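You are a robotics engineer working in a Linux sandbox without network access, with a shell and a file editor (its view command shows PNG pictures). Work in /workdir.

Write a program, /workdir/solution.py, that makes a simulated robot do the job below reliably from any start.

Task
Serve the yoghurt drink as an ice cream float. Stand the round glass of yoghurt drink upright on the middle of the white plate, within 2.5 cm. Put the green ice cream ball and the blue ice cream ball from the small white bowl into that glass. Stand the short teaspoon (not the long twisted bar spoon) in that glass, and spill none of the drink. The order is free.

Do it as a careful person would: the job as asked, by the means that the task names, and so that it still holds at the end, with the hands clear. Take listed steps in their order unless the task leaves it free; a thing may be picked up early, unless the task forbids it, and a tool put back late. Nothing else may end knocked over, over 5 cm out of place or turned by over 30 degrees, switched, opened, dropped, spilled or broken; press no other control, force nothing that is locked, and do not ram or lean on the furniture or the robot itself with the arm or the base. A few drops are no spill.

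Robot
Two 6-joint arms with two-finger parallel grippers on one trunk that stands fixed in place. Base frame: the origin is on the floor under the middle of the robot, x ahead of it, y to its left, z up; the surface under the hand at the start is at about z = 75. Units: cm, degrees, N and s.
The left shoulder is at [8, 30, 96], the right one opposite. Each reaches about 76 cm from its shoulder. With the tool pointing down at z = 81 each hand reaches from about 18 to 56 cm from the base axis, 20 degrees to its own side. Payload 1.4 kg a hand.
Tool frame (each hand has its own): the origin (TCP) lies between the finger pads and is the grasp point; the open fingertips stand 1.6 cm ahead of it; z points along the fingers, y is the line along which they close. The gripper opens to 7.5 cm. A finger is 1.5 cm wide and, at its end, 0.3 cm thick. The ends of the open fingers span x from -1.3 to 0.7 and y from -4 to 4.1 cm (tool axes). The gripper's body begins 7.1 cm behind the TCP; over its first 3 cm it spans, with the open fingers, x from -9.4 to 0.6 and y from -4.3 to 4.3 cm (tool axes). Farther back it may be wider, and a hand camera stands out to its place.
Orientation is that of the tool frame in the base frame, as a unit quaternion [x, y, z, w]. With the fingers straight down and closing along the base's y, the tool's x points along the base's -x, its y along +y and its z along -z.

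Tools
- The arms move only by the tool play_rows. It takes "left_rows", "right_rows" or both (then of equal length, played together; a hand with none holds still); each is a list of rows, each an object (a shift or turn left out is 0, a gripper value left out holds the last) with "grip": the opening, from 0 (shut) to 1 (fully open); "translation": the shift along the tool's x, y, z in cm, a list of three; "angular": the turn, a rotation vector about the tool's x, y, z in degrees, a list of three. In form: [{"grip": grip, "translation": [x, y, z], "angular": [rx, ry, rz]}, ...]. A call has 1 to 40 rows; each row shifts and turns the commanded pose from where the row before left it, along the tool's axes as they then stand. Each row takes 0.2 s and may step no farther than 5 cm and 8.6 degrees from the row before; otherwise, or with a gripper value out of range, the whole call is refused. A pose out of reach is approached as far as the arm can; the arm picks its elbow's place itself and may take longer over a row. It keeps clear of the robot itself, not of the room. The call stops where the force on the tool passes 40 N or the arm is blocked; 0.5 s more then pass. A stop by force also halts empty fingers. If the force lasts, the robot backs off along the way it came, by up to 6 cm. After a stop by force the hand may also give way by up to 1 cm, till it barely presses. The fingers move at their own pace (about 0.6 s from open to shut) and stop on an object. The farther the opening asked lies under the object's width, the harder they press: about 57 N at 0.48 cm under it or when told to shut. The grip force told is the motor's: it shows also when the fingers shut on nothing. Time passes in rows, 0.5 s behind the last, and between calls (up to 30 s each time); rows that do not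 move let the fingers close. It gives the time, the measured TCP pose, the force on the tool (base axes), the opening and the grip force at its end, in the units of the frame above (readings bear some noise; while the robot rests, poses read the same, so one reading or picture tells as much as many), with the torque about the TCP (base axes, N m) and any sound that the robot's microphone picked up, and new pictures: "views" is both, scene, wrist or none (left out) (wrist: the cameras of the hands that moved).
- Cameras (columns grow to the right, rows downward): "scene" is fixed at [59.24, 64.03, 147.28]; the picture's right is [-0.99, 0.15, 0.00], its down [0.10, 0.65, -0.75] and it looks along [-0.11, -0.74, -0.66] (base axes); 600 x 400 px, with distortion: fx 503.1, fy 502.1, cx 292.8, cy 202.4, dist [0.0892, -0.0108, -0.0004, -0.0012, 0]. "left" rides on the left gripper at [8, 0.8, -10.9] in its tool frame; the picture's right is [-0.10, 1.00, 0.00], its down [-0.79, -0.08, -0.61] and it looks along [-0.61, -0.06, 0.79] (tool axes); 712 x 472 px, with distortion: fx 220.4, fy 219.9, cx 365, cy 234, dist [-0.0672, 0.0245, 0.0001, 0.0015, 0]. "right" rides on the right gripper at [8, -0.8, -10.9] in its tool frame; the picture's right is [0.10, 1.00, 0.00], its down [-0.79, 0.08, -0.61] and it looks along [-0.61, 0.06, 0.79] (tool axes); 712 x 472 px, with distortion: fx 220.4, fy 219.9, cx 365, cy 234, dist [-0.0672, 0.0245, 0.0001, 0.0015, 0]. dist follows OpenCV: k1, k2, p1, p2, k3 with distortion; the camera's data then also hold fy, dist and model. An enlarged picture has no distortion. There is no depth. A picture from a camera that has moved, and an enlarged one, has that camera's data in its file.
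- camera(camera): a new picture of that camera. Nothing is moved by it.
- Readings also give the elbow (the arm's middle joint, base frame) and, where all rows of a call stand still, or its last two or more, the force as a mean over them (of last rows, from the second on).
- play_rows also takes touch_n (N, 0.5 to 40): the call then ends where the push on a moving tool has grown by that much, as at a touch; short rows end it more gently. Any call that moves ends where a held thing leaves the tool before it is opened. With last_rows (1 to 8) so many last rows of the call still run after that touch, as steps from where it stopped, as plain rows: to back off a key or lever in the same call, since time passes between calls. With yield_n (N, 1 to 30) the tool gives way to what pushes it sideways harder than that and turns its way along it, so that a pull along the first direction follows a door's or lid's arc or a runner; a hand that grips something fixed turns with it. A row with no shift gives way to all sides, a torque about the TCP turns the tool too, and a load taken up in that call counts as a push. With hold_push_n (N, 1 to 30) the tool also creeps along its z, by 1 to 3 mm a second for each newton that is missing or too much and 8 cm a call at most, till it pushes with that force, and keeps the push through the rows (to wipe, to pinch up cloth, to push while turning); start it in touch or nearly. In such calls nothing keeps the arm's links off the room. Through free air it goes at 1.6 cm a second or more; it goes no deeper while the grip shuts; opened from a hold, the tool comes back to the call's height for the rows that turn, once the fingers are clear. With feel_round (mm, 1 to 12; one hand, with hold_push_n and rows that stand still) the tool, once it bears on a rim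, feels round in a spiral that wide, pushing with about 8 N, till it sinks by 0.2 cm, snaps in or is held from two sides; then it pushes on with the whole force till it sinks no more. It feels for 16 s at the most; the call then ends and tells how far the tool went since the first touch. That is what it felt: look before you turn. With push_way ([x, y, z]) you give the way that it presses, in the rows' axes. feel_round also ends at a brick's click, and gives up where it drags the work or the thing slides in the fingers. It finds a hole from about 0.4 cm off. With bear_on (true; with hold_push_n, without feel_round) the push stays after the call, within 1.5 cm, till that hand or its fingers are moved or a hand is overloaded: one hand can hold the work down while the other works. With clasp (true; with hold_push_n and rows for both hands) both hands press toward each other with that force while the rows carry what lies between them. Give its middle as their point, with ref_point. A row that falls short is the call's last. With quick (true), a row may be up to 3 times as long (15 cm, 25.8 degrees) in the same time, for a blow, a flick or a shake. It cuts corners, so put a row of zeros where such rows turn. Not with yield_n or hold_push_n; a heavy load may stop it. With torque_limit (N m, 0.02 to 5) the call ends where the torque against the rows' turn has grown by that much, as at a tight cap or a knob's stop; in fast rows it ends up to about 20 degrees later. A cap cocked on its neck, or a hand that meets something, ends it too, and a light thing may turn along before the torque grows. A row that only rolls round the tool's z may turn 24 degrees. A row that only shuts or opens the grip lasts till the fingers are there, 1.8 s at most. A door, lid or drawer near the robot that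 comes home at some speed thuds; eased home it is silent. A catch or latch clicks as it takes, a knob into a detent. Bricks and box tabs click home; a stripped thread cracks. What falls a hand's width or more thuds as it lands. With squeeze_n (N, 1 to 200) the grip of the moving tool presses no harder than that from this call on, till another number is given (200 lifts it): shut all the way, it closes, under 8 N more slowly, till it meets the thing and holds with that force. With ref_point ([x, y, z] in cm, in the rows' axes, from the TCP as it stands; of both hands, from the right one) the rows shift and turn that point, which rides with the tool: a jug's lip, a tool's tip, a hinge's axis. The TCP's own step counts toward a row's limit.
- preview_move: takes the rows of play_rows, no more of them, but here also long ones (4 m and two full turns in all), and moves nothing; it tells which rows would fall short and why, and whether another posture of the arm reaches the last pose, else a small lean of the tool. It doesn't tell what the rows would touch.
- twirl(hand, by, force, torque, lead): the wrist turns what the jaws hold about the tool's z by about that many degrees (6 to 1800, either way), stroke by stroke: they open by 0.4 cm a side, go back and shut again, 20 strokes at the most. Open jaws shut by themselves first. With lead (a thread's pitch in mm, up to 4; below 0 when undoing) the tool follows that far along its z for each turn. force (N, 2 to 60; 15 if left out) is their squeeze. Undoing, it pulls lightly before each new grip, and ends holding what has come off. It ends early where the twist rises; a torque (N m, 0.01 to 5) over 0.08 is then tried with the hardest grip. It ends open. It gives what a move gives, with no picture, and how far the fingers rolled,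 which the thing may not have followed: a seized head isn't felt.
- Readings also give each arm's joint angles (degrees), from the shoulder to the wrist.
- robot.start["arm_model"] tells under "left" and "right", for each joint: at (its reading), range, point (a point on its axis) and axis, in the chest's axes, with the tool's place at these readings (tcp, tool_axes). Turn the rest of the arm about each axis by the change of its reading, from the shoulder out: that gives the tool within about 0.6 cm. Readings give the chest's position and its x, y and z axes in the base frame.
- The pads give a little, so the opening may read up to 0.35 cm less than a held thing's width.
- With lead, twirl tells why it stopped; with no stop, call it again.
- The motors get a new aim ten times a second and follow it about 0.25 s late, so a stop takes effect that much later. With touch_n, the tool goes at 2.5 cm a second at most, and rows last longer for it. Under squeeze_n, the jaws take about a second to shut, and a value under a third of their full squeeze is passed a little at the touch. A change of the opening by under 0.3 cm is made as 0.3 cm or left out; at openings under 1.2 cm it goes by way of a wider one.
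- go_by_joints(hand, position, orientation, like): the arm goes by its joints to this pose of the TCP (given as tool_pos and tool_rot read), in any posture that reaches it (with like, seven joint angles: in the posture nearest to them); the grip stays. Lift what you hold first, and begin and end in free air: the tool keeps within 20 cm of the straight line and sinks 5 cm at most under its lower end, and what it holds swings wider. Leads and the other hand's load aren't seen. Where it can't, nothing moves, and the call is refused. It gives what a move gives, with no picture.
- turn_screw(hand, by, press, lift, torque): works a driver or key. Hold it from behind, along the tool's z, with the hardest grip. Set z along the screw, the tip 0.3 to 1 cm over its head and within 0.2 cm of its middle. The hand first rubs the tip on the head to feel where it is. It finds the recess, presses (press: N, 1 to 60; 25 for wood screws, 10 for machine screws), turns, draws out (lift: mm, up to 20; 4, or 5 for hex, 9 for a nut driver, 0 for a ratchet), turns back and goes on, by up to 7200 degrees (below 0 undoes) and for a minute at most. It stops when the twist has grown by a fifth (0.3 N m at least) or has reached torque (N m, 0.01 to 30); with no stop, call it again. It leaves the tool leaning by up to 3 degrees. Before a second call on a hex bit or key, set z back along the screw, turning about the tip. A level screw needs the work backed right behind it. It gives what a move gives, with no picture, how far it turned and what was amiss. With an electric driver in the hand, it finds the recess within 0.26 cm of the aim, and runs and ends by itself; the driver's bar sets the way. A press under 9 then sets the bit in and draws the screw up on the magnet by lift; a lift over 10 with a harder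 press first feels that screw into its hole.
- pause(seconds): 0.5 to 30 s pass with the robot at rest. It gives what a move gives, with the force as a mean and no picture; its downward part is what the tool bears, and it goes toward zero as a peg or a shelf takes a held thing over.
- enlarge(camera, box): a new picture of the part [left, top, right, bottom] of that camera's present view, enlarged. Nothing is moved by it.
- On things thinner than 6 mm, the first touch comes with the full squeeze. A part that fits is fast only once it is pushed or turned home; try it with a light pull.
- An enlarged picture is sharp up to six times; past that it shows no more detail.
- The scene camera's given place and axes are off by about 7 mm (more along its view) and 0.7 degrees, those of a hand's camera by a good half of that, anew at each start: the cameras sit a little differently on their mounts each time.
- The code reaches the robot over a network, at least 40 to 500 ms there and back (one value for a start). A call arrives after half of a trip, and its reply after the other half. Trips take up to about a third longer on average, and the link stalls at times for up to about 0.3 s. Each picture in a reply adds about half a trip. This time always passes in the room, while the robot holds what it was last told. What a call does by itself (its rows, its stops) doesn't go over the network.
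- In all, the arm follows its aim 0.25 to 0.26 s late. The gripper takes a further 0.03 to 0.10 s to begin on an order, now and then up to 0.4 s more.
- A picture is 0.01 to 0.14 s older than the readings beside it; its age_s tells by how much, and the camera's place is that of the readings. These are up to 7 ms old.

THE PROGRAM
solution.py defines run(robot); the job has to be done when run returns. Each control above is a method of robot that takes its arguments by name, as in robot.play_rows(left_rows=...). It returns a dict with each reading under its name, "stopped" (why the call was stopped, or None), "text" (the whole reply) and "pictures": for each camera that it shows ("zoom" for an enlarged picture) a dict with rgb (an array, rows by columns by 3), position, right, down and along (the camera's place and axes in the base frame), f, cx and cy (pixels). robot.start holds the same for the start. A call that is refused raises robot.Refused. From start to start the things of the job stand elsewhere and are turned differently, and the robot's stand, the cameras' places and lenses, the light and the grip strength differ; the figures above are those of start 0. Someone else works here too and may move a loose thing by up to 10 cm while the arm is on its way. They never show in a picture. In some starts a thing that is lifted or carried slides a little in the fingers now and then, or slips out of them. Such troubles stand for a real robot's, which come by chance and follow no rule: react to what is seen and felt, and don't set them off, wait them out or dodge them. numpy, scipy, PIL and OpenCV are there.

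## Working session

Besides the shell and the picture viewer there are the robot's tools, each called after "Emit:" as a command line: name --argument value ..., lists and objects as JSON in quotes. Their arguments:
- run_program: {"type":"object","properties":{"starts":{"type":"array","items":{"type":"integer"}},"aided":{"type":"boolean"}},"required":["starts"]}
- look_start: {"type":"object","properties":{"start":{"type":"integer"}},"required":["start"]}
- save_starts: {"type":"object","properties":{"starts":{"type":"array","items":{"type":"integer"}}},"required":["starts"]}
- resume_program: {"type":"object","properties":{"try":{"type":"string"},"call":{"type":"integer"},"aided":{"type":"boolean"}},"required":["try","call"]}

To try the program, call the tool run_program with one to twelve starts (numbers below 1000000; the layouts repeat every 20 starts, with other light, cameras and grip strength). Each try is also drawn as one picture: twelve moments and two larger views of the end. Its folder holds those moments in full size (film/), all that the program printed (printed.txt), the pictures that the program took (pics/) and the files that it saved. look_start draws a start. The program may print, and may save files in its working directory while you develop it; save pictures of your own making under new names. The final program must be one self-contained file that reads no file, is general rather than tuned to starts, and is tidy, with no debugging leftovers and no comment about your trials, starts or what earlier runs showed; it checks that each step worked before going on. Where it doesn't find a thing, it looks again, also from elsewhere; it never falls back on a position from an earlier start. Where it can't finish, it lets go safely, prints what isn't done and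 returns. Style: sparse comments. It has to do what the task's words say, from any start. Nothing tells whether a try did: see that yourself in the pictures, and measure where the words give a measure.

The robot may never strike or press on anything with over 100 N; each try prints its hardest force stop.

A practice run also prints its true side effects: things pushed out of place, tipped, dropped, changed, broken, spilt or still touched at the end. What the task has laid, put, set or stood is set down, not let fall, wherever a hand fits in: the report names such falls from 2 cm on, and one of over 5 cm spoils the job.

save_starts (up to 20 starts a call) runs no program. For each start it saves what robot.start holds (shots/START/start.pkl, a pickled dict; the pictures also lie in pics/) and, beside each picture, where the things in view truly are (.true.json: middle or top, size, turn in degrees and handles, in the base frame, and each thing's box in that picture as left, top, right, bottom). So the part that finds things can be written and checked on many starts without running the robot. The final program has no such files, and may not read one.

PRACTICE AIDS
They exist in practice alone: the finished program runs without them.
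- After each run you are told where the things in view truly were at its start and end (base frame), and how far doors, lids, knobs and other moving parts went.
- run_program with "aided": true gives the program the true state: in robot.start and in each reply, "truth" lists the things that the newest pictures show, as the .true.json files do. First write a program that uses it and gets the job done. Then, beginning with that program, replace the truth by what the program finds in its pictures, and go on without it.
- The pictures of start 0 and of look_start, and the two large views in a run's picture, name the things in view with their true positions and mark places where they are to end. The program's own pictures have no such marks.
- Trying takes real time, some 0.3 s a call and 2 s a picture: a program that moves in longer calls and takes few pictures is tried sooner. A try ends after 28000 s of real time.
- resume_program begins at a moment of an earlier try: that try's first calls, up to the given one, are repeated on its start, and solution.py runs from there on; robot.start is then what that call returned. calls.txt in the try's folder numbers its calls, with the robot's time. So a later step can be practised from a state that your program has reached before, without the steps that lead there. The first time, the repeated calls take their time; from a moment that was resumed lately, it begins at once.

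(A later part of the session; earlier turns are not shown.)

Emit:
run_program --starts '[12,9,2,11,13,14]' --aided true

```text
start 12: the program ran to its end; ended at 452 s after 234 calls; force stops 0; side effects: ball blue broken; picture: runs/015_start12/film.png
truly, at the start (base frame, cm): round glass middle [70.2, 4.1, 79.6], turned -90.0 degrees; side plate middle [26.4, 7.6, 76.0], turned -98.0 degrees; green ice cream ball middle [33.0, -16.0, 76.7], turned -90.0 degrees; blue ice cream ball middle [35.0, -12.0, 76.7], turned -90.0 degrees; teaspoon middle [33.2, 24.2, 75.7], turned -142.0 degrees; glass top [70.2, 4.1, 75.4], turned -90.0 degrees; small bowl middle [34.0, -14.0, 77.3], turned -90.0 degrees; mug middle [42.0, 44.5, 79.7], turned 110.0 degrees; bar spoon middle [38.0, -40.0, 75.4], turned -90.0 degrees
truly, at the end (base frame, cm): round glass middle [26.7, 7.7, 80.2], turned -144.0 degrees; side plate middle [26.4, 7.6, 76.0], turned -98.0 degrees; blue ice cream ball middle [30.7, -11.6, 76.4], turned 149.0 degrees; teaspoon middle [26.7, 6.9, 82.0], turned 99.0 degrees; glass top [26.7, 7.7, 76.0], turned -144.0 degrees; bar spoon middle [38.0, -40.0, 75.4], turned -90.0 degrees; opened yoghurt bottle middle [56.5, 35.0, 79.9], turned 80.0 degrees
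truly, parts that move: window handle turns from 0 (shut) to 90 (open) degrees: 0 at the start, 0 to 0 on the way, 0 at the end; kitchen scale tare button slides from 0 (shut) to 2 (open) mm: -0 at the start, -0 to -0 on the way, -0 at the end; syrup pump slides from 0 (shut) to 13 (open) mm: -0 at the start, -0 to -0 on the way, -0 at the end; cold key of the frother slides from 0 (shut) to 2 (open) mm: -0 at the start, -0 to -0 on the way, -0 at the end
trying again: the blue ball was missed
trying again: the blue ball was missed
trying again: the blue ball was missed
trying again: the blue ball was missed
trying again: the blue ball was missed
trying again: the blue ball was missed
trying again: the blue ball was missed
not done: the blue ball is not seen in the glass
[234 451s] spent {'play_rows': (175, 2254), 'camera': (53, 201), 'enlarge': (4, 19), 'pause': (2, 19)} 2549

start 9: the program ran to its end; ended at 284 s after 150 calls; force stops 0; side effects: none; picture: runs/015_start9/film.png
truly, at the start (base frame, cm): round glass middle [71.5, 34.9, 79.6], turned -45.0 degrees; side plate middle [46.5, 14.2, 76.0], turned -161.0 degrees; green ice cream ball middle [59.4, -5.7, 76.7], turned -45.0 degrees; blue ice cream ball middle [58.0, -1.4, 76.7], turned -45.0 degrees; teaspoon middle [24.7, 15.3, 75.7], turned -130.0 degrees; glass top [71.5, 34.9, 75.4], turned -45.0 degrees; mug middle [23.0, 43.5, 79.7], turned 155.0 degrees; opened yoghurt bottle middle [40.0, 47.0, 79.9], turned 125.0 degrees; small bowl middle [58.7, -3.5, 77.3], turned -45.0 degrees; tall glass middle [17.0, 52.3, 82.5], turned -45.0 degrees; paper straw middle [10.0, 56.8, 85.8], turned -39.0 degrees; foil lid of the white yoghurt bottle middle [65.0, 45.2,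 84.6]; paper straw middle [10.6, 58.0, 85.8], turned -5.0 degrees; paper straw middle [10.7, 58.9, 85.8], turned 8.0 degrees
truly, at the end (base frame, cm): round glass middle [46.5, 14.3, 80.2], turned -73.0 degrees; side plate middle [46.5, 14.2, 76.0], turned -160.0 degrees; blue ice cream ball middle [46.8, 13.8, 78.6], turned -63.0 degrees; teaspoon middle [24.4, 8.0, 75.7], turned -130.0 degrees; paper straw middle [10.6, 58.0, 85.8], turned -5.0 degrees; paper straw middle [10.0, 56.8, 85.8], turned -39.0 degrees; paper straw middle [10.7, 58.9, 85.8], turned 8.0 degrees; tall glass middle [17.0, 52.3, 82.5], turned -45.0 degrees; paper straw middle [9.0, 61.5, 85.8], turned 60.0 degrees; milk carton middle [20.2, 69.6, 86.6], turned -33.0 degrees; mug middle [23.0, 43.5, 79.7], turned 155.0 degrees; paper straw middle [7.7, 61.8, 85.8], turned 93.0 degrees; paper straw middle [4.6, 58.3, 85.8], turned -170.0 degrees; paper straw middle [4.6, 59.2, 85.8], turned 179.0 degrees; pint glass middle [7.7, 58.7, 82.5], turned -45.0 degrees; opened yoghurt bottle middle [40.0, 47.0, 79.9], turned 125.0 degrees
truly, parts that move: syrup pump slides from 0 (shut) to 13 (open) mm: -0 at the start, -0 to -0 on the way, -0 at the end
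trying again: the teaspoon is not where it was
the teaspoon is not there yet: the left arm halted: stopped in row 7 (left hand): the held thing left the tool; the commanded pose is now the measured one
[150 284s] spent {'play_rows': (104, 1451), 'camera': (38, 114), 'enlarge': (5, 22), 'pause': (3, 32)} 1671

start 2: the program ran to its end; ended at 333 s after 165 calls; force stops 0; side effects: none; picture: runs/015_start2/film.png
truly, at the start (base frame, cm): round glass middle [70.2, -5.9, 79.6], turned -90.0 degrees; side plate middle [26.8, -4.8, 76.0], turned -89.0 degrees; green ice cream ball middle [33.0, -26.0, 76.7], turned -90.0 degrees; blue ice cream ball middle [35.0, -22.0, 76.7], turned -90.0 degrees; teaspoon middle [42.2, 17.7, 75.7], turned 167.0 degrees; glass top [70.2, -5.9, 75.4], turned -90.0 degrees; mug middle [42.0, 34.5, 79.7], turned 110.0 degrees; small bowl middle [34.0, -24.0, 77.3], turned -90.0 degrees; tall glass middle [44.0, 45.0, 82.5], turned -90.0 degrees; paper straw middle [42.3, 53.1, 85.8], turned -84.0 degrees; paper straw middle [43.5, 53.5, 85.8], turned -50.0 degrees; paper straw middle [44.3, 54.1, 85.8], turned -37.0 degrees; paper straw middle [44.7, 54.8, 85.8], turned -26.0 degrees; paper straw middle [39.5, 58.0, 85.8], turned 145.0 degrees; paper straw middle [45.0, 55.7, 85.8], turned -14.0 degrees; paper straw middle [40.2, 58.6, 85.8], turned 134.0 degrees
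truly, at the end (base frame, cm): round glass middle [26.5, -4.3, 80.2], turned -35.0 degrees; side plate middle [26.8, -4.8, 76.0], turned -89.0 degrees; green ice cream ball middle [25.4, -6.5, 78.6], turned -104.0 degrees; blue ice cream ball middle [26.0, -4.3, 78.6], turned -114.0 degrees; teaspoon middle [39.5, 11.6, 75.8], turned 66.0 degrees; paper straw middle [39.5, 58.0, 85.8], turned 145.0 degrees; paper straw middle [40.2, 58.6, 85.8], turned 134.0 degrees; paper straw middle [42.3, 53.1, 85.8], turned -84.0 degrees; paper straw middle [43.5, 53.5, 85.8], turned -50.0 degrees; paper straw middle [44.3, 54.1, 85.8], turned -37.0 degrees; paper straw middle [44.7, 54.8, 85.8], turned -26.0 degrees; paper straw middle [45.0, 55.7, 85.8], turned -14.0 degrees; pint glass middle [42.0, 56.1, 82.5], turned -90.0 degrees; tall glass middle [44.0, 45.0, 82.5], turned -90.0 degrees; bar spoon middle [38.0, -50.0, 75.4], turned -90.0 degrees; kitchen scale tare button middle [38.9, 64.0, 76.9], slid to -0.0 (shut 0.0, open 0.2)
truly, parts that move: syrup pump slides from 0 (shut) to 13 (open) mm: -0 at the start, -0 to -0 on the way, -0 at the end; cold key of the frother slides from 0 (shut) to 2 (open) mm: -0 at the start, -0 to -0 on the way, -0 at the end; window handle turns from 0 (shut) to 90 (open) degrees: 0 at the start, 0 to 0 on the way, 0 at the end; kitchen scale tare button slides from 0 (shut) to 2 (open) mm: -0 at the start, -0 to -0 on the way, -0 at the end
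the teaspoon is not there yet: the left arm halted: stopped in row 12 (left hand): the held thing left the tool; the commanded pose is now the measured one
[165 332s] spent {'play_rows': (118, 1544), 'camera': (39, 184), 'enlarge': (5, 39), 'pause': (3, 33)} 1846

start 11: the program ran to its end; ended at 295 s after 183 calls; force stops 0; side effects: none; picture: runs/015_start11/film.png
truly, at the start (base frame, cm): round glass middle [70.2, -10.9, 79.6], turned -90.0 degrees; side plate middle [34.0, -10.0, 76.0], turned -90.0 degrees; green ice cream ball middle [33.0, -31.0, 76.7], turned -90.0 degrees; blue ice cream ball middle [35.0, -27.0, 76.7], turned -90.0 degrees; teaspoon middle [21.8, -1.6, 75.7], turned -85.0 degrees; glass top [70.2, -10.9, 75.4], turned -90.0 degrees; small bowl middle [34.0, -29.0, 77.3], turned -90.0 degrees; mug middle [42.0, 29.5, 79.7], turned 110.0 degrees; paper straw middle [42.3, 48.1, 85.8], turned -84.0 degrees; tall glass middle [44.0, 40.0, 82.5], turned -90.0 degrees; paper straw middle [43.5, 48.5, 85.8], turned -50.0 degrees; paper straw middle [44.3, 49.1, 85.8], turned -37.0 degrees; paper straw middle [44.7, 49.8, 85.8], turned -26.0 degrees; paper straw middle [39.5, 53.0, 85.8], turned 145.0 degrees; paper straw middle [45.0, 50.7, 85.8], turned -14.0 degrees; paper straw middle [40.2, 53.6, 85.8], turned 134.0 degrees
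truly, at the end (base frame, cm): round glass middle [34.0, -9.6, 80.2], turned -61.0 degrees; side plate middle [34.0, -10.0, 76.0], turned -90.0 degrees; green ice cream ball middle [32.5, -11.5, 78.6], turned -118.0 degrees; teaspoon middle [34.5, -10.3, 82.0], turned 122.0 degrees; glass top [34.0, -9.6, 76.0], turned -61.0 degrees; bar spoon middle [38.0, -55.0, 75.4], turned -90.0 degrees; small bowl middle [34.0, -29.0, 77.3], turned -89.0 degrees
truly, parts that move: kitchen scale tare button slides from 0 (shut) to 2 (open) mm: -0 at the start, -0 to -0 on the way, -0 at the end
[183 295s] spent {'play_rows': (136, 1862), 'camera': (41, 109), 'enlarge': (4, 17), 'pause': (2, 18)} 2048

start 13: the program ran to its end; ended at 300 s after 192 calls; force stops 0; side effects: none; picture: runs/015_start13/film.png
truly, at the start (base frame, cm): round glass middle [70.2, 4.1, 79.6], turned -90.0 degrees; side plate middle [33.0, 7.6, 76.0], turned 86.0 degrees; green ice cream ball middle [33.0, -16.0, 76.7], turned -90.0 degrees; blue ice cream ball middle [35.0, -12.0, 76.7], turned -90.0 degrees; teaspoon middle [38.5, 32.0, 75.7], turned 165.0 degrees; glass top [70.2, 4.1, 75.4], turned -90.0 degrees; bar spoon middle [38.0, -40.0, 75.4], turned -90.0 degrees; small bowl middle [34.0, -14.0, 77.3], turned -90.0 degrees; crumpled foil lid middle [67.1, -21.1, 75.4], turned -88.0 degrees; sealed ice cream pouch middle [72.2, -35.0, 76.3]; coaster middle [65.5, -50.5, 75.3], turned -70.0 degrees; squeezed yoghurt bottle middle [78.2, -18.8, 76.9], turned 170.0 degrees; mug middle [42.0, 44.5, 79.7], turned 110.0 degrees
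truly, at the end (base frame, cm): round glass middle [33.3, 8.0, 80.2], turned -115.0 degrees; side plate middle [33.0, 7.6, 76.0], turned 86.0 degrees; green ice cream ball middle [33.7, 5.5, 78.6], turned -107.0 degrees; blue ice cream ball middle [35.7, 7.3, 78.6], turned -177.0 degrees; teaspoon middle [33.7, 7.2, 82.0], turned 131.0 degrees; mug middle [42.0, 44.5, 79.7], turned 110.0 degrees; bar spoon middle [38.0, -40.0, 75.4], turned -90.0 degrees; window handle middle [9.6, -69.9, 128.7], turned to 0.0 degrees (shut 0.0, open 90.0); opened yoghurt bottle middle [56.5, 35.0, 79.9], turned 80.0 degrees
truly, parts that move: syrup pump slides from 0 (shut) to 13 (open) mm: -0 at the start, -0 to -0 on the way, -0 at the end; window handle turns from 0 (shut) to 90 (open) degrees: 0 at the start, 0 to 0 on the way, 0 at the end; cold key of the frother slides from 0 (shut) to 2 (open) mm: -0 at the start, -0 to -0 on the way, -0 at the end
[192 300s] spent {'play_rows': (145, 1683), 'camera': (41, 123), 'enlarge': (4, 29), 'pause': (2, 17)} 1895

start 14: the program ran to its end; ended at 224 s after 133 calls; force stops 0; side effects: none; picture: runs/015_start14/film.png
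truly, at the start (base frame, cm): round glass middle [70.2, -10.9, 79.6], turned -90.0 degrees; side plate middle [27.4, -4.3, 76.0], turned 16.0 degrees; green ice cream ball middle [33.0, -31.0, 76.7], turned -90.0 degrees; blue ice cream ball middle [35.0, -27.0, 76.7], turned -90.0 degrees; teaspoon middle [24.2, 15.3, 75.7], turned -152.0 degrees; glass top [70.2, -10.9, 75.4], turned -90.0 degrees; small bowl middle [34.0, -29.0, 77.3], turned -90.0 degrees; mug middle [42.0, 29.5, 79.7], turned 110.0 degrees; paper straw middle [42.3, 48.1, 85.8], turned -84.0 degrees; tall glass middle [44.0, 40.0, 82.5], turned -90.0 degrees; paper straw middle [43.5, 48.5, 85.8], turned -50.0 degrees; paper straw middle [44.3, 49.1, 85.8], turned -37.0 degrees; paper straw middle [44.7, 49.8, 85.8], turned -26.0 degrees; paper straw middle [39.5, 53.0, 85.8], turned 145.0 degrees; paper straw middle [45.0, 50.7, 85.8], turned -14.0 degrees; paper straw middle [40.2, 53.6, 85.8], turned 134.0 degrees
truly, at the end (base frame, cm): round glass middle [27.7, -4.4, 80.2], turned -23.0 degrees; side plate middle [27.4, -4.3, 76.0], turned 16.0 degrees; green ice cream ball middle [27.0, -5.9, 78.6], turned -107.0 degrees; blue ice cream ball middle [28.5, -3.6, 78.6], turned -89.0 degrees; teaspoon middle [28.7, 10.1, 75.7], turned -125.0 degrees; paper straw middle [39.5, 53.0, 85.8], turned 145.0 degrees; paper straw middle [40.2, 53.6, 85.8], turned 134.0 degrees; paper straw middle [42.3, 48.1, 85.8], turned -84.0 degrees; paper straw middle [43.5, 48.5, 85.8], turned -50.0 degrees; paper straw middle [44.3, 49.1, 85.8], turned -37.0 degrees; paper straw middle [44.7, 49.8, 85.8], turned -26.0 degrees; paper straw middle [44.8, 52.1, 85.8], turned 15.0 degrees; paper straw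 middle [45.0, 50.7, 85.8], turned -14.0 degrees; pint glass middle [42.0, 51.1, 82.5], turned -90.0 degrees; bar spoon middle [38.0, -55.0, 75.4], turned -90.0 degrees; tall glass middle [44.0, 40.0, 82.5], turned -90.0 degrees
truly, parts that move: window handle turns from 0 (shut) to 90 (open) degrees: 0 at the start, 0 to 0 on the way, 0 at the end
the teaspoon is not there yet: the left arm halted: stopped in row 10 (left hand): the held thing left the tool; the commanded pose is now the measured one
[133 223s] spent {'play_rows': (91, 1248), 'camera': (35, 111), 'enlarge': (5, 28), 'pause': (2, 23)} 1445
```

```bash
cd /workdir; cat tools/lg.sh; grep -n "" runs/015_start12/moves.txt | grep -n -i "blue\|trouble\|at ball\|ball grasp" | cut -c1-200 | head -70
```

```text
#!/bin/bash
# lg.sh run from to [all]
f=runs/$1/moves.txt
awk -v a=$2 -v b=$3 -v all=$4 '{n=-1; if ($1==".") n=$2; else {n=$1; gsub(/\[/,"",n)}; n=n+0; if (n>=a && n<=b && (all=="all" || $1!=".")) print}' $f | sed -e 's/; the commanded pose is now the measured one.*//' -e 's/  */ /g' | cut -c1-${W:-190}
74:74:[59 107s] fit blue [ 34.71 -12.19  76.92] tilt [0. 0.] score 0.81 0.79 d=[-0.29 -0.19  0.22] tcp [ 31.73 -15.62  89.96]
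75:75:[59 107s] ball grasp right 0.27 z [ 0.  0. -1.] x [-0.39 -0.92  0.  ] tilt 0.0
79:79:[61 111s] fit blue [ 34.41 -12.48  76.44] tilt [0. 0.] score 0.81 0.76 d=[-0.59 -0.48 -0.26] tcp [ 32.75 -16.43  87.84]
84:84:[64 116s] fit blue [ 34.69 -12.28  76.53] tilt [0. 0.] score 0.68 0.59 d=[-0.31 -0.28 -0.17] tcp [ 32.25 -16.51  80.37]
86:86:[65 119s] at ball [-0.05  0.09  0.83]
89:89:[67 122s] at ball [-0.04  0.14  0.16]
116:116:[87 155s] fit blue [ 34.71 -12.33  76.92] tilt [0. 0.] score 0.84 0.8 d=[-0.29 -0.33  0.22] tcp [ 30.97 -15.81  89.32]
117:117:[87 155s] ball grasp right 0.47 z [ 0.12  0.23 -0.97] x [-0.46 -0.85 -0.26] tilt 0.0
120:120:[89 159s] fit blue [ 34.36 -12.21  76.35] tilt [0. 0.] score 0.74 0.71 d=[-0.64 -0.21 -0.35] tcp [ 34.1  -13.09  87.68]
124:124:[92 163s] fit blue [ 34.67 -12.25  76.27] tilt [0. 0.] score 0.59 0.71 d=[-0.33 -0.25 -0.43] tcp [ 34.01 -12.6   80.07]
127:127:[94 167s] at ball [-0.05  0.08  0.62]
130:130:[96 170s] at ball [0.02 0.1  0.1 ]
133:133:[99 175s] trouble the blue ball was missed
137:137:[102 180s] fit blue [ 34.11 -11.87  76.89] tilt [0. 0.] score 0.5 0.73 d=[-0.49  0.03  0.49] tcp [ 31.14 -15.42  89.14]
138:138:[102 180s] ball grasp right 0.16 z [ 0.05  0.25 -0.97] x [-0.03 -0.97 -0.25] tilt -0.04
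141:141:[104 185s] fit blue [ 33.69 -12.01  76.46] tilt [0. 0.] score 0.48 0.66 d=[-0.91 -0.11  0.06] tcp [ 33.74 -12.5   87.64]
146:146:[107 189s] fit blue [ 34.05 -12.13  76.36] tilt [0. 0.] score 0.36 0.65 d=[-0.55 -0.23 -0.04] tcp [ 33.46 -12.49  80.35]
148:148:[108 193s] at ball [0.04 0.26 0.54]
151:151:[110 196s] at ball [0.01 0.15 0.12]
154:154:[112 200s] trouble the blue ball was missed
158:158:[115 206s] fit blue [ 33.13 -11.37  76.97] tilt [0. 0.] score 0.51 0.75 d=[-0.37 -0.27  0.57] tcp [ 30.77 -15.42  89.17]
159:159:[115 206s] ball grasp right -0.42 z [ 0.  0. -1.] x [-0.25  0.97  0.  ] tilt 0.0
162:162:[117 213s] fit blue [ 32.92 -11.59  76.38] tilt [0. 0.] score 0.55 0.76 d=[-0.58 -0.49 -0.02] tcp [ 32.96 -11.33  87.91]
167:167:[120 217s] fit blue [ 33.26 -11.32  76.06] tilt [0. 0.] score 0.53 0.53 d=[-0.24 -0.22 -0.34] tcp [ 32.91 -11.66  80.29]
169:169:[121 221s] at ball [ 0.09 -0.1   0.83]
172:172:[123 224s] at ball [ 0.12 -0.    0.18]
175:175:[125 228s] trouble the blue ball was missed
179:179:[128 236s] fit blue [ 33.25 -11.11  76.95] tilt [0. 0.] score 0.57 0.78 d=[ 0.15 -0.41  0.55] tcp [ 31.16 -15.87  88.86]
180:180:[128 236s] ball grasp right -0.15 z [-0.02  0.26 -0.97] x [ 0.42 -0.88 -0.24] tilt -0.09
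183:183:[130 242s] fit blue [ 32.59 -11.43  76.52] tilt [0. 0.] score 0.73 0.77 d=[-0.51 -0.73  0.12] tcp [ 33.18 -11.63  87.77]
188:188:[133 247s] fit blue [ 32.97 -11.13  76.34] tilt [0. 0.] score 0.67 0.75 d=[-0.13 -0.43 -0.06] tcp [ 32.58 -11.91  80.52]
190:190:[134 251s] at ball [0.11 0.25 0.7 ]
193:193:[136 254s] at ball [0.21 0.33 0.13]
196:196:[138 258s] trouble the blue ball was missed
200:200:[141 265s] fit blue [ 32.31 -11.21  76.99] tilt [0. 0.] score 0.71 0.84 d=[ 0.21 -0.51  0.59] tcp [ 30.89 -14.76  89.15]
201:201:[141 265s] ball grasp right -0.08 z [ 0.15 -0.21 -0.97] x [-0.56  0.79 -0.26] tilt 0.0
204:204:[143 271s] fit blue [ 32.25 -11.11  76.93] tilt [0. 0.] score 0.61 0.77 d=[ 0.15 -0.41  0.53] tcp [ 31.94 -10.95  87.91]
208:208:[146 275s] fit blue [ 32.34 -11.46  76.62] tilt [0. 0.] score 0.09 0.48 d=[ 0.24 -0.76  0.22] tcp [ 31.89 -10.9   80.78]
210:210:[147 278s] at ball [0.11 0.03 0.72]
213:213:[149 281s] at ball [0.17 0.06 0.09]
216:216:[151 285s] trouble the blue ball was missed
220:220:[154 292s] fit blue [ 31.84 -11.06  77.03] tilt [0. 0.] score 0.73 0.84 d=[-0.06 -0.26  0.63] tcp [ 30.83 -14.54  89.44]
221:221:[154 292s] ball grasp right -0.14 z [-0.14  0.11 -0.98] x [-0.65  0.74  0.17] tilt -0.03
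225:225:[156 298s] fit blue [ 31.77 -10.91  76.55] tilt [0. 0.] score 0.77 0.83 d=[-0.13 -0.11  0.15] tcp [ 31.67 -11.05  87.89]
229:229:[159 304s] fit blue [ 31.79 -10.76  76.74] tilt [0. 0.] score 0.59 0.67 d=[-0.11  0.04  0.34] tcp [ 31.84 -10.98  80.59]
231:231:[160 306s] at ball [ 0.11 -0.01  0.69]
235:235:[163 311s] at ball [0.14 0.09 0.15]
238:238:[165 314s] trouble the blue ball was missed
242:242:[168 322s] fit blue [ 30.76 -11.39  77.04] tilt [0. 0.] score 0.48 0.75 d=[-0.34 -0.19  0.64] tcp [ 30.64 -14.44  89.57]
243:243:[168 322s] ball grasp right -0.35 z [ 0.16 -0.07 -0.98] x [-0.91  0.39 -0.17] tilt -0.0
246:246:[170 327s] fit blue [ 30.86 -11.13  76.57] tilt [0. 0.] score 0.43 0.71 d=[-0.24  0.07  0.17] tcp [ 30.32 -11.27  87.9 ]
250:250:[173 331s] fit blue [ 31.32 -11.45  76.62] tilt [0. 0.] score 0.18 0.44 d=[ 0.22 -0.25  0.22] tcp [ 30.59 -11.    80.61]
252:252:[174 334s] at ball [-0.01  0.07  0.66]
256:256:[177 338s] at ball [ 0.16 -0.1  -0.09]
259:259:[179 342s] trouble the blue ball was missed
```

```bash
cd /workdir && for s in 2 9 14 11 13 12; do echo == $s; grep -h "near\|afloat\|scoop\|spoon touch\|spoon in\|spoon plan\|trouble\|held thing" runs/015_start$s/moves.txt | cut -c1-230; done
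```

```text
== 2
[52 92s] near [0.0, 0.0] handle 0.11
[52 92s] afloat [0.0, 0.0] handle 0.11 ['glass']
    . 63 r n=6 p=[ 33.   -26.1   77.24] lag=[ 0.27 -0.03  0.18] [-0.2 -0.3 -0.1] F=[-0.2, -0.5, 1.7] w=1.89 4.8 stopped in row 4 (right hand): the held thing left the tool; the commanded pose is now the measured one ['stopped in r
[77 140s] near [0.95, 0.0] handle 0.15
[77 140s] afloat [0.97, 0.0] handle 0.14 ['glass', 'green']
    . 89 r n=6 p=[ 34.7  -22.37  77.53] lag=[ 0.27 -0.02  0.16] [ 0.1 -0.4 -0.2] F=[0.5, 1.3, 0.1] w=1.84 6.0 stopped in row 4 (right hand): the held thing left the tool; the commanded pose is now the measured one ['stopped in row
[103 190s] near [0.93, 0.73] handle 0.15
[103 190s] afloat [0.95, 0.72] handle 0.14 ['blue', 'glass', 'green']
[113 222s] spoon plan left (-1, 0, 1, 0) True (array([43.37, 13.18, 75.  ]), array([0.51, 0.86, 0.  ]))
[121 238s] spoon touch True [-0.09  0.05 -0.04]
[144 287s] spoon plan left (-4.4, 25, 1, 0) False True
[153 301s] spoon touch True [ 0.02  0.08 -0.19]
    . 155 l n=13 p=[40.67  9.61 86.38] lag=[-0.47  0.16 -1.42] [ 0.7  0.9 -0.3] F=[-0.7, 0.2, -3.1] w=0.0 35.0 stopped in row 12 (left hand): the held thing left the tool; the commanded pose is now the measured one ['stopped in ro
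[156 310s] trouble the left arm halted: stopped in row 12 (left hand): the held thing left the tool; the commanded pose is now the measured one
[160 315s] near [0.8, 0.79] handle 0.17
[160 315s] afloat [0.64, 0.71] handle 0.11 ['blue', 'glass', 'green', 'spoon']
[163 321s] near [0.89, 0.53] handle 0.51
[163 321s] afloat [0.84, 0.49] handle 0.42 ['blue', 'glass', 'green', 'spoon']
== 9
[48 66s] near [0.01, 0.0] handle 0.12
[48 66s] afloat [0.0, 0.0] handle 0.11 ['glass']
    . 64 l n=6 p=[59.73 -5.4  77.41] lag=[ 0.12 -0.34  1.1 ] [-0.5 -0.9 -0. ] F=[0.2, -0.6, 0.0] w=1.85 5.1 stopped in row 2 (left hand): the held thing left the tool; the commanded pose is now the measured one ['stopped in row 2 
[79 131s] near [0.92, 0.0] handle 0.14
[79 131s] afloat [0.82, 0.0] handle 0.11 ['glass', 'green']
    . 93 r n=6 p=[58.17 -2.5  77.44] lag=[0.13 0.45 0.52] [ 0.  -0.7 -0. ] F=[-1.2, 0.6, 0.1] w=1.91 4.6 stopped in row 2 (right hand): the held thing left the tool; the commanded pose is now the measured one ['stopped in row 2 (r
[110 196s] near [0.9, 0.59] handle 0.17
[110 196s] afloat [0.92, 0.52] handle 0.11 ['blue', 'glass', 'green']
[120 225s] spoon plan left (-4.4, 25, 1, 0) False True
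[122 228s] trouble the teaspoon is not where it was
[129 247s] spoon plan left (-4.4, 20, 1, 0) False True
[137 257s] spoon touch True [-0.04 -0.07  0.21]
    . 140 l n=12 p=[25.88 10.37 83.96] lag=[-0.23  0.21 -5.53] [0.1 1.1 0.2] F=[0.2, 0.2, -0.2] w=0.0 43.8 stopped in row 7 (left hand): the held thing left the tool; the commanded pose is now the measured one ['stopped in row 7 (
[141 266s] trouble the left arm halted: stopped in row 7 (left hand): the held thing left the tool; the commanded pose is now the measured one
[145 271s] near [0.9, 0.61] handle 0.15
[145 271s] afloat [0.93, 0.6] handle 0.09 ['blue', 'glass', 'green', 'spoon']
[148 276s] near [0.94, 0.61] handle 0.55
[148 276s] afloat [0.96, 0.64] handle 0.45 ['blue', 'glass', 'green', 'spoon']
== 14
[49 72s] near [0.0, 0.0] handle 0.12
[49 72s] afloat [0.0, 0.0] handle 0.14 ['glass']
    . 60 r n=6 p=[ 32.81 -31.25  77.41] lag=[0.16 0.19 0.18] [-0.  -0.2  0.2] F=[-2.1, 0.5, 0.4] w=1.96 3.8 stopped in row 3 (right hand): the held thing left the tool; the commanded pose is now the measured one ['stopped in row 3
[77 116s] near [0.94, 0.0] handle 0.16
[77 116s] afloat [0.96, 0.0] handle 0.12 ['glass', 'green']
[102 155s] near [0.93, 0.74] handle 0.16
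[102 155s] afloat [0.97, 0.68] handle 0.13 ['blue', 'glass', 'green']
[112 185s] spoon plan left (-4.4, 15, 1, 0) False True
[121 196s] spoon touch True [ 0.08  0.03 -0.  ]
    . 124 l n=12 p=[28.42 17.84 87.07] lag=[-0.36 -0.   -2.12] [0.5 0.8 0.1] F=[0.5, -1.0, -0.2] w=0.09 0.2 stopped in row 10 (left hand): the held thing left the tool; the commanded pose is now the measured one ['stopped in row 1
[125 205s] trouble the left arm halted: stopped in row 10 (left hand): the held thing left the tool; the commanded pose is now the measured one
[128 209s] near [0.82, 0.67] handle 0.3
[128 209s] afloat [0.78, 0.62] handle 0.13 ['blue', 'glass', 'green', 'spoon']
[131 214s] near [0.82, 0.75] handle 0.6
[131 214s] afloat [0.8, 0.76] handle 0.56 ['blue', 'glass', 'green', 'spoon']
== 11
[46 61s] near [0.01, 0.0] handle 0.23
[46 61s] afloat [0.0, 0.0] handle 0.14 ['glass']
    . 57 r n=6 p=[ 33.18 -30.84  77.6 ] lag=[0.3  0.05 0.32] [ 0.2 -0.4 -0.2] F=[0.3, 0.9, 1.0] w=1.86 5.6 stopped in row 2 (right hand): the held thing left the tool; the commanded pose is now the measured one ['stopped in row 2 
[74 102s] near [0.94, 0.0] handle 0.47
[74 102s] afloat [0.94, 0.0] handle 0.13 ['glass', 'green']
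    . 85 r n=6 p=[ 35.06 -26.79  77.85] lag=[ 0.26 -0.13  0.25] [-0.4 -0.5 -0.3] F=[-0.2, 0.1, 0.1] w=1.84 5.0 stopped in row 3 (right hand): the held thing left the tool; the commanded pose is now the measured one ['stopped in ro
[99 139s] near [0.95, 0.82] handle 0.24
[99 139s] afloat [0.95, 0.77] handle 0.12 ['blue', 'glass', 'green']
[112 179s] spoon plan left (-1, 0, -1, -11) True (array([25.22,  6.7 , 75.  ]), array([-0.33, -0.95,  0.  ]))
[119 188s] spoon touch True [ 0.07 -0.17  0.67]
[141 224s] spoon plan left (-4.4, 25, 1, 0) False True
[150 235s] spoon touch True [ 0.   -0.06 -0.09]
[154 249s] scoop 0.71 [10.11  0.62  7.11] was [9.57 0.   6.68]
[157 252s] scoop 0.72 [10.13  0.63  7.06] was [10.11  0.62  7.11]
[165 262s] scoop 0.74 [10.15  0.64  6.97] was [10.13  0.63  7.06]
[171 270s] spoon in False [0.04 0.04 0.35]
[181 288s] near [0.95, 0.75] handle 0.46
[181 288s] afloat [0.96, 0.7] handle 0.3 ['blue', 'glass', 'green', 'spoon']
== 13
[51 75s] near [0.0, 0.0] handle 0.04
[51 75s] afloat [0.0, 0.0] handle 0.09 ['glass']
    . 65 r n=6 p=[ 33.29 -16.86  77.6 ] lag=[0.09 0.2  0.21] [ 0.3 -0.2 -0. ] F=[0.5, 0.9, 0.0] w=1.92 3.6 stopped in row 2 (right hand): the held thing left the tool; the commanded pose is now the measured one ['stopped in row 2 
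[82 127s] near [0.94, 0.0] handle 0.1
[82 127s] afloat [0.93, 0.0] handle 0.08 ['glass', 'green']
    . 94 r n=6 p=[ 34.95 -13.08  77.07] lag=[0.11 0.1  0.19] [ 0.1 -0.5 -0.1] F=[-0.5, 0.9, 1.5] w=1.92 3.7 stopped in row 2 (right hand): the held thing left the tool; the commanded pose is now the measured one ['stopped in row 2
[108 165s] near [0.93, 0.74] handle 0.1
[108 165s] afloat [0.95, 0.73] handle 0.11 ['blue', 'glass', 'green']
[118 191s] spoon plan left (-1, 0, 1, 0) True (array([37.84, 31.82, 75.  ]), array([-0.64,  0.77,  0.  ]))
[126 202s] spoon touch True [ 0.22  0.04 -0.03]
[149 238s] spoon plan left (-4.4, 25, 1, 0) False True
[157 249s] spoon touch True [-0.06  0.02  0.37]
[161 259s] scoop 0.51 [9.37 0.21 6.03] was [9.57 0.   6.68]
[166 264s] scoop 0.64 [9.5  0.39 6.45] was [9.57 0.   6.68]
[177 276s] scoop 0.66 [9.53 0.44 6.34] was [9.5  0.39 6.45]
[183 285s] spoon in False [ 0.02 -0.    0.37]
[190 293s] near [0.66, 0.73] handle 0.24
[190 293s] afloat [0.56, 0.67] handle 0.49 ['blue', 'glass', 'green', 'spoon']
== 12
[54 93s] near [0.0, 0.0] handle 0.42
[54 93s] afloat [0.0, 0.0] handle 0.11 ['glass']
    . 68 r n=6 p=[ 32.7  -16.25  77.58] lag=[0.12 0.11 0.34] [ 0.2 -0.4 -0.1] F=[1.1, 0.4, 0.7] w=1.86 4.1 stopped in row 2 (right hand): the held thing left the tool; the commanded pose is now the measured one ['stopped in row 2 
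[85 151s] near [0.94, 0.0] handle 0.15
[85 151s] afloat [0.95, 0.0] handle 0.13 ['glass', 'green']
    . 97 r n=6 p=[ 34.4  -12.41  77.07] lag=[-0.01  0.13  0.27] [ 0.1 -0.8  0.2] F=[-0.8, -0.8, 1.9] w=1.75 5.5 stopped in row 2 (right hand): the held thing left the tool; the commanded pose is now the measured one ['stopped in r
[99 175s] trouble the blue ball was missed
[112 200s] trouble the blue ball was missed
[125 228s] trouble the blue ball was missed
[138 258s] trouble the blue ball was missed
[151 285s] trouble the blue ball was missed
[165 314s] trouble the blue ball was missed
[179 342s] trouble the blue ball was missed
[190 374s] spoon plan left (-4.4, 15, 1, 0) False True
[199 387s] spoon touch True [-0.11  0.05 -0.27]
[203 400s] scoop 0.81 [10.75 -0.51  4.34] was [10.38  0.    4.86]
[206 404s] scoop 0.82 [10.75 -0.52  4.44] was [10.75 -0.51  4.34]
[216 418s] scoop 0.83 [10.75 -0.53  4.46] was [10.75 -0.52  4.44]
[222 428s] spoon in False [-0.03  0.02  0.18]
[229 437s] near [0.74, 0.0] handle 0.3
[229 437s] afloat [0.56, 0.0] handle 0.2 ['glass', 'green', 'spoon']
[232 442s] near [0.59, 0.04] handle 0.24
[232 442s] afloat [0.48, 0.05] handle 0.33 ['glass', 'green', 'spoon']
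```

```bash
cd /workdir && W=260 tools/lg.sh 015_start12 92 100 all; W=260 tools/lg.sh 015_start12 108 113 all; echo; W=260 tools/lg.sh 015_start12 64 72 all; echo; echo ==2;  W=260 tools/lg.sh 015_start2 145 156 all; echo ==9; W=260 tools/lg.sh 015_start9 130 141 all; echo ==14;  W=260 tools/lg.sh 015_start14 113 125 all
```

```text
[92 163s] fit bowl [ 33.82 -14.09 74.56] tilt [-2.4 -0.8] score 0.52 d=[-0.18 -0.09 -0.44] tcp [ 34.01 -12.6 80.07]
[92 163s] fit blue [ 34.67 -12.25 76.27] tilt [0. 0.] score 0.59 0.71 d=[-0.33 -0.25 -0.43] tcp [ 34.01 -12.6 80.07]
 . 93 r n=5 p=[ 34.54 -12.37 78.01] lag=[0.09 0.04 0.36] [-0.1 -0.4 -0.2] F=[0.5, -0.2, 0.9] w=3.61 0.0 
 . 94 r n=1 p=[ 34.45 -12.41 77.75] lag=[0.04 0.13 0.38] [ 0. -0.4 -0.2] F=[0.7, 1.2, 1.5] w=3.61 0.0 
[94 167s] at ball [-0.05 0.08 0.62]
 . 95 r n=2 p=[ 34.43 -12.45 77.7 ] lag=[0.02 0.09 0.33] [-0. -0.4 0.1] F=[0.4, 0.4, 1.8] w=2.81 0.1 
 . 96 r n=2 p=[ 34.52 -12.39 77.23] lag=[0.11 0.15 0.43] [ 0.1 -0.6 0. ] F=[0.3, 0.7, 3.2] w=2.81 0.1 
[96 170s] at ball [0.02 0.1 0.1 ]
 . 97 r n=6 p=[ 34.4 -12.41 77.07] lag=[-0.01 0.13 0.27] [ 0.1 -0.8 0.2] F=[-0.8, -0.8, 1.9] w=1.75 5.5 stopped in row 2 (right hand): the held thing left the tool
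 . 99 r n=3 p=[ 34.53 -12.42 77.12] lag=[0.09 0.01 0.03] [ 0. -0.3 -0. ] F=[0.1, 0.0, -0.7] w=2.77 0.0 
[99 175s] trouble the blue ball was missed
 . 100 r n=11 p=[ 34.2 -12.68 87.41] lag=[-0.24 -0.25 -0.56] [-0.5 0.5 -0. ] F=[0.1, -0.8, -2.7] w=2.77 0.0 
 . 108 r n=6 p=[ 33.92 -12.12 77.75] lag=[0.18 0.19 0.3 ] [-0. -0.4 -0.2] F=[0.3, -0.6, 1.8] w=3.61 0.0 
[108 193s] at ball [0.04 0.26 0.54]
 . 109 r n=2 p=[ 33.91 -12.17 77.7 ] lag=[0.17 0.14 0.25] [ 0.1 -0.5 -0.4] F=[-0.9, -0.2, 1.2] w=2.81 0.1 
 . 110 r n=2 p=[ 33.89 -12.23 77.33] lag=[0.15 0.08 0.37] [ 0.2 -0.6 -0.5] F=[-2.9, -1.8, 3.6] w=2.81 0.0 
[110 196s] at ball [0.01 0.15 0.12]
 . 111 r n=6 p=[ 33.88 -12.18 77.35] lag=[0.14 0.13 0.39] [ 0.2 -0.6 -0.1] F=[0.3, 0.5, 2.0] w=2.01 0.1 
 . 112 r n=3 p=[ 33.86 -12.22 77.26] lag=[0.12 0.09 0.3 ] [ 0.1 -0.5 -0.1] F=[0.3, 0.4, 1.7] w=2.77 0.1 
[112 200s] trouble the blue ball was missed
 . 113 r n=11 p=[ 33.53 -12.49 87.12] lag=[-0.21 -0.18 -0.58] [-0.6 0.5 -0.1] F=[-0.4, -0.4, -2.7] w=2.81 0.0 

[64 116s] fit bowl [ 33.84 -14.33 74.85] tilt [-0.2 -1.6] score 0.61 d=[-0.16 -0.33 -0.15] tcp [ 32.25 -16.51 80.37]
[64 116s] fit green [ 32.81 -16.27 76.57] tilt [0. 0.] score 0.79 0.61 d=[-0.19 -0.27 -0.13] tcp [ 32.25 -16.51 80.37]
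[64 116s] fit blue [ 34.69 -12.28 76.53] tilt [0. 0.] score 0.68 0.59 d=[-0.31 -0.28 -0.17] tcp [ 32.25 -16.51 80.37]
 . 65 r n=5 p=[ 32.69 -16.27 78.3 ] lag=[0.11 0.09 0.38] [ 0.3 -0.4 -0.2] F=[-1.2, 0.2, 2.0] w=3.61 0.1 
[65 119s] at ball [-0.05 0.09 0.83]
 . 66 r n=2 p=[ 32.6 -16.29 78.15] lag=[0.02 0.07 0.23] [ 0.1 -0.1 -0.2] F=[-1.8, -1.4, 1.3] w=2.81 0.1 
 . 67 r n=3 p=[ 32.7 -16.22 77.63] lag=[0.12 0.14 0.39] [ 0. -0.3 -0.2] F=[0.2, 0.6, 1.5] w=2.81 0.0 
[67 122s] at ball [-0.04 0.14 0.16]
 . 68 r n=6 p=[ 32.7 -16.25 77.58] lag=[0.12 0.11 0.34] [ 0.2 -0.4 -0.1] F=[1.1, 0.4, 0.7] w=1.86 4.1 stopped in row 2 (right hand): the held thing left the tool
 . 70 r n=11 p=[ 32.43 -16.54 87.45] lag=[-0.28 -0.28 -0.55] [-0.4 0.7 -0. ] F=[-1.5, -1.0, -2.1] w=1.86 4.0 
 . 71 r n=18 p=[26.93 6.49 90.72] lag=[-0.1 -0.07 0.13] [0. 0.1 0.1] F=[-2.5, -6.7, -1.4] w=1.86 4.0 
[72 132s] fit glass [26.87 7.05 75.66] tilt [-0.4 -2.1] score 0.64 d=[ 0.17 -0.65 0.06] tcp [26.86 6.46 90.69]
[72 132s] TRUE green [26.9, 7.4, 89.6] yaw -95.0 tilt 18 [88.0, 91.2]

==2
 . 145 l n=7 p=[41.13 9.26 80.29] lag=[-0.23 -0.31 0.47] [-0.6 0.3 -0.3] F=[0.5, 0.5, 2.0] w=3.21 0.1 
[146 290s] fit spoon [43.07 13.13 75. ] 60 score 0.82 d=[-0.33 -1.87 0.1 ] -3 tcp [41.13 9.22 80.28]
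 . 147 l n=3 p=[40.89 9.2 78.25] lag=[-0.15 -0.32 0.52] [-0.5 0.3 -0.4] F=[0.7, 0.7, 1.4] w=3.21 0.2 
 . 148 l n=2 p=[40.71 9.22 77.84] lag=[-0.27 -0.31 0.51] [-0.6 0.4 -0.3] F=[-0.2, 1.5, 1.6] w=3.21 0.1 
 . 149 l n=2 p=[40.74 9.19 77.37] lag=[-0.3 -0.33 0.44] [-0.6 0.3 -0.3] F=[-0.1, 0.9, 2.6] w=3.21 0.0 
 . 150 l n=2 p=[40.73 9.26 77.03] lag=[-0.35 -0.28 0.5 ] [-0.5 0.4 -0.2] F=[-1.1, 1.3, 1.1] w=3.21 0.0 
 . 151 l n=2 p=[40.78 9.3 76.61] lag=[-0.34 -0.21 0.48] [-0.5 0.4 -0.2] F=[-0.4, 1.1, 2.5] w=3.21 0.0 
 . 152 l n=2 p=[40.77 9.26 76.58] lag=[-0.37 -0.19 0.85] [-0.6 0.3 -0.2] F=[-2.1, 1.6, 3.1] w=3.21 0.0 
 . 153 l n=2 p=[40.82 9.29 76.51] lag=[-0.32 -0.16 1.18] [-0. -0.1 -0.3] F=[-2.2, 3.2, 5.7] w=3.21 0.1 
[153 301s] spoon touch True [ 0.02 0.08 -0.19]
 . 154 l n=6 p=[41.13 9.12 76.53] lag=[-0.01 -0.33 1.2 ] [-0.1 -1.1 -0.6] F=[-1.8, 0.3, 4.5] w=0.76 40.3 
 . 155 l n=13 p=[40.67 9.61 86.38] lag=[-0.47 0.16 -1.42] [ 0.7 0.9 -0.3] F=[-0.7, 0.2, -3.1] w=0.0 35.0 stopped in row 12 (left hand): the held thing left the tool
[156 310s] trouble the left arm halted: stopped in row 12 (left hand): the held thing left the tool
==9
 . 130 l n=7 p=[26.15 10.64 80.32] lag=[0.21 0.12 0.24] [ 0. -0.5 0.3] F=[-0.8, 1.1, 3.4] w=3.2 0.0 
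[131 250s] fit spoon [23.02 7.17 75. ] -134 score 0.51 d=[-0.68 -0.03 0.4 ] -5 tcp [26.1 10.65 80.31]
 . 132 l n=3 p=[26.14 10.38 78.23] lag=[0.25 0.21 0.26] [ 0.1 -0.5 0.2] F=[0.7, 1.2, 1.2] w=3.2 0.1 
 . 133 l n=2 p=[26.15 10.27 77.75] lag=[0.29 0.14 0.18] [ 0.1 -0.6 0.2] F=[1.2, 0.5, 1.7] w=3.2 0.0 
 . 134 l n=2 p=[25.98 10.26 77.32] lag=[0.15 0.12 0.15] [ 0.1 -0.4 0.3] F=[-1.5, 1.8, 2.0] w=3.2 0.0 
 . 135 l n=2 p=[26.06 10.32 76.96] lag=[0.16 0.15 0.19] [ 0.3 -0.5 0.4] F=[0.8, 0.1, 3.1] w=3.2 0.0 
 . 136 l n=2 p=[26.05 10.26 76.94] lag=[0.13 0.1 0.57] [ 0.2 -0.6 0.3] F=[-1.6, 2.4, 5.3] w=3.2 0.1 
 . 137 l n=2 p=[26.06 10.23 76.92] lag=[0.14 0.07 0.95] [-0.3 0.1 0.5] F=[-2.9, 5.2, 10.7] w=3.17 0.0 
[137 257s] spoon touch True [-0.04 -0.07 0.21]
 . 138 l n=6 p=[26.21 9.99 76.93] lag=[ 0.29 -0.17 0.96] [-1.4 0.2 0.6] F=[1.0, 2.3, 8.1] w=0.73 36.6 
 . 139 l n=3 p=[25.8 10.37 77.48] lag=[-0.31 0.21 -0.49] [0.1 0.9 0.3] F=[1.7, 0.7, -2.1] w=0.73 36.5 
 . 140 l n=12 p=[25.88 10.37 83.96] lag=[-0.23 0.21 -5.53] [0.1 1.1 0.2] F=[0.2, 0.2, -0.2] w=0.0 43.8 stopped in row 7 (left hand): the held thing left the tool
[141 266s] trouble the left arm halted: stopped in row 7 (left hand): the held thing left the tool
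==14
 . 113 l n=7 p=[28.27 17.87 80.41] lag=[ 0.1 -0.33 0.23] [-0.2 -0.4 0.6] F=[-0.3, 0.5, 1.8] w=3.2 0.0 
[114 188s] fit spoon [23.9 15.72 75. ] -152 score 0.84 d=[-0.3 0.42 0. ] 0 tcp [28.22 17.83 80.39]
 . 115 l n=3 p=[27.71 17.72 78.22] lag=[ 0.16 -0.29 0.25] [-0.1 -0.4 0.2] F=[1.0, 1.0, 1.3] w=3.2 0.1 
 . 116 l n=2 p=[27.52 17.76 77.87] lag=[ 0. -0.23 0.3 ] [-0. -0.2 0.2] F=[0.3, 0.4, 1.2] w=3.2 0.1 
 . 117 l n=2 p=[27.57 17.73 77.39] lag=[-0.03 -0.21 0.22] [-0. -0.2 0.2] F=[-0.1, 0.9, 2.3] w=3.2 0.0 
 . 118 l n=2 p=[27.56 17.76 77.13] lag=[-0.09 -0.14 0.36] [-0.1 -0.1 0.2] F=[-0.9, 1.5, 1.2] w=3.2 0.0 
 . 119 l n=2 p=[27.6 17.7 76.79] lag=[-0.1 -0.16 0.42] [-0. -0.2 0.2] F=[-0.4, 0.8, 3.2] w=3.2 0.4 
 . 120 l n=2 p=[27.63 17.69 76.77] lag=[-0.11 -0.15 0.8 ] [-0. -0.2 0.2] F=[-2.6, 1.7, 5.2] w=3.2 0.1 
 . 121 l n=2 p=[27.73 17.71 76.7 ] lag=[-0.01 -0.13 1.13] [-0.1 0. 0.2] F=[-1.4, 0.7, 9.9] w=3.2 0.2 
[121 196s] spoon touch True [ 0.08 0.03 -0. ]
 . 122 l n=6 p=[27.49 17.94 76.68] lag=[-0.25 0.1 1.11] [0.7 0.8 0.1] F=[-1.1, 2.5, 8.5] w=0.74 34.0 
 . 123 l n=3 p=[28.41 17.82 77.38] lag=[-0.37 -0.02 -0.19] [0.5 0.5 0.2] F=[-0.4, 0.3, -1.5] w=0.74 34.1 
 . 124 l n=12 p=[28.42 17.84 87.07] lag=[-0.36 -0. -2.12] [0.5 0.8 0.1] F=[0.5, -1.0, -0.2] w=0.09 0.2 stopped in row 10 (left hand): the held thing left the tool
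[125 205s] trouble the left arm halted: stopped in row 10 (left hand): the held thing left the tool
```

```bash
cd /workdir && cat tools/show.py tools/util.py; ls runs/015_start12 runs/015_start12/pics | head -100; sed -n 90,102p runs/015_start12/calls.txt | cut -c1-200
```

```text
# show.py cols scale run:n,n,n ...   (draws fit outlines)
import sys; sys.path.insert(0,'/workdir/tools')
from util import *
cols,sc=int(sys.argv[1]),float(sys.argv[2]); ims=[]
for a in sys.argv[3:]:
    run,ns=a.split(':'); run=run.replace('_','_start'); P=pics_of(run)
    try: F=pickle.load(open(f'/workdir/runs/{run}/fits.pkl','rb'))
    except Exception: F=[]
    for n in ns.split(','):
        raw=n.endswith('r'); n=int(n.rstrip('r'))
        im=np.array(Image.open(P[n]).convert('RGB')); im=cv2.resize(im,None,fx=sc,fy=sc,interpolation=cv2.INTER_AREA if sc<1 else cv2.INTER_CUBIC)
        for f in F:
            if f['n']==n and not raw: dots(im,f['px'][::2 if len(f['px'])>40 else 1],(255,0,0) if f['score']>0.45 else (0,0,255),s=sc,r=1)
        c=np.zeros((int(472*sc),int(712*sc),3),np.uint8); h,w=min(im.shape[0],c.shape[0]),min(im.shape[1],c.shape[1]); c[:h,:w]=im[:h,:w]
        cv2.putText(c,f'{run[:3]}/{run[9:]} #{n}',(4,14),0,0.45,(255,255,0),1); ims.append(c)
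while len(ims)%cols: ims.append(ims[0]*0)
save(np.vstack([np.hstack(ims[i:i+cols]) for i in range(0,len(ims),cols)]))
import sys,json,pickle,glob,os
sys.path.insert(0,'/workdir/src')
import numpy as np,cv2
from PIL import Image
from base import *
np.set_printoptions(precision=2,suppress=True,linewidth=180)
def loadpic(f):
    f=f[:-4] if f.endswith('.png') else f
    d=json.load(open(f+'.json')); d['rgb']=np.array(Image.open(f+'.png').convert('RGB')); return d
def load(f): return View(loadpic(f))
def draw(im,px,col=(255,0,0),s=1,closed=False):
    px=(np.asarray(px)+0.5)*s-0.5
    cv2.polylines(im,[np.round(px*16).astype(np.int32).reshape(-1,1,2)],closed,col,1,cv2.LINE_AA,4)
def dots(im,px,col=(255,0,0),s=1,r=1):
    for p in np.asarray(px).reshape(-1,2):
        p=(p+0.5)*s-0.5
        if np.all(np.abs(p)<1e5): cv2.circle(im,(int(round(p[0])),int(round(p[1]))),r,col,-1)
def big(im,s): return cv2.resize(im,None,fx=s,fy=s,interpolation=cv2.INTER_CUBIC)
def save(im,f='/tmp/a.png'): Image.fromarray(im).save(f)
def circ(c,r,n=90):
    a=np.linspace(0,2*np.pi,n); return np.c_[c[0]+r*np.cos(a),c[1]+r*np.sin(a),np.full(n,c[2])]
def mods(*names):
    G=globals()
    for n in names: exec(compile(open(f'/workdir/src/{n}.py').read(),f'/workdir/src/{n}.py','exec'),G)
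    sys._getframe(1).f_globals.update({k:v for k,v in G.items() if not k.startswith('__')})
def truth(s):
    T={}
    for c in ('scene','left','right'):
        for t in json.load(open(f'/workdir/shots/{s}/pics/000_{c}.true.json'))['things']: T.setdefault(t['name'],t)
    return T
def pics_of(run):
    d=glob.glob(f'/workdir/runs/{run}')[0]
    ns=[int(l.split()[0].rstrip(':.')) for l in open(d+'/calls.txt') if l[:1].strip().isdigit() or l.strip()[:1].isdigit() if 'camera' in l or 'enlarge' in l]
    fs=sorted(f for f in glob.glob(d+'/pics/*.png') if not os.path.basename(f).startswith('000'))
    return dict(zip(ns,fs))
def look_of(run,n):
    run=run.replace('_','_start') if 'start' not in run else run
    F=[f for f in pickle.load(open(f'/workdir/runs/{run}/fits.pkl','rb')) if f['n']==n]; f=F[0]
    L=Look.__new__(Look); View.__init__(L,loadpic(pics_of(run)[n]))
    L.p,L.R,L.tool,L.tcp,L.width=f['p'],f['R'],f['tool'],f['tcp'],f['width']
    L.blurs={}
    h,w=f.get('shape',(472,712)); L.open=np.unpackbits(f['open'])[:h*w].reshape(h,w).astype(bool)
    return L,F
runs/015_start12:
calls.txt
clutter188.pkl
film
film.png
fits.pkl
moves.txt
pics
printed.txt
solution.py

runs/015_start12/pics:
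000_left.json
000_left.png
000_right.json
000_right.png
000_scene.json
000_scene.png
007_scene.json
007_scene.png
011_left.json
011_left.png
014_left.json
014_left.png
017_left.json
017_left.png
020_left.json
020_left.png
026_left.json
026_left.png
030_left.json
030_left.png
031_left.json
031_left.png
037_left.json
037_left.png
040_left.json
040_left.png
042_left.json
042_left.png
045_left.json
045_left.png
047_left.json
047_left.png
067_left.json
067_left.png
069_zoom.json
069_zoom.png
076_right.json
076_right.png
078_right.json
078_right.png
082_right.json
082_right.png
092_right.json
092_right.png
097_right.json
097_right.png
101_right.json
101_right.png
106_right.json
106_right.png
107_zoom.json
107_zoom.png
109_right.json
109_right.png
112_right.json
112_right.png
115_right.json
115_right.png
127_right.json
127_right.png
129_right.json
129_right.png
133_right.json
133_right.png
142_right.json
142_right.png
145_right.json
145_right.png
148_right.json
148_right.png
158_right.json
158_right.png
160_right.json
160_right.png
163_right.json
163_right.png
173_right.json
173_right.png
175_right.json
175_right.png
178_right.json
178_right.png
187_right.json
187_right.png
190_right.json
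190_right.png
193_right.json
193_right.png
90 162.2 s play_rows
91 163.3 s play_rows
92 163.6 s camera
93 166.1 s play_rows
94 167.2 s play_rows
95 168.6 s play_rows
96 169.9 s play_rows
97 171.3 s play_rows
98 173.2 s pause
99 174.8 s play_rows
100 177.8 s play_rows
101 180.0 s play_rows
102 180.3 s camera
```

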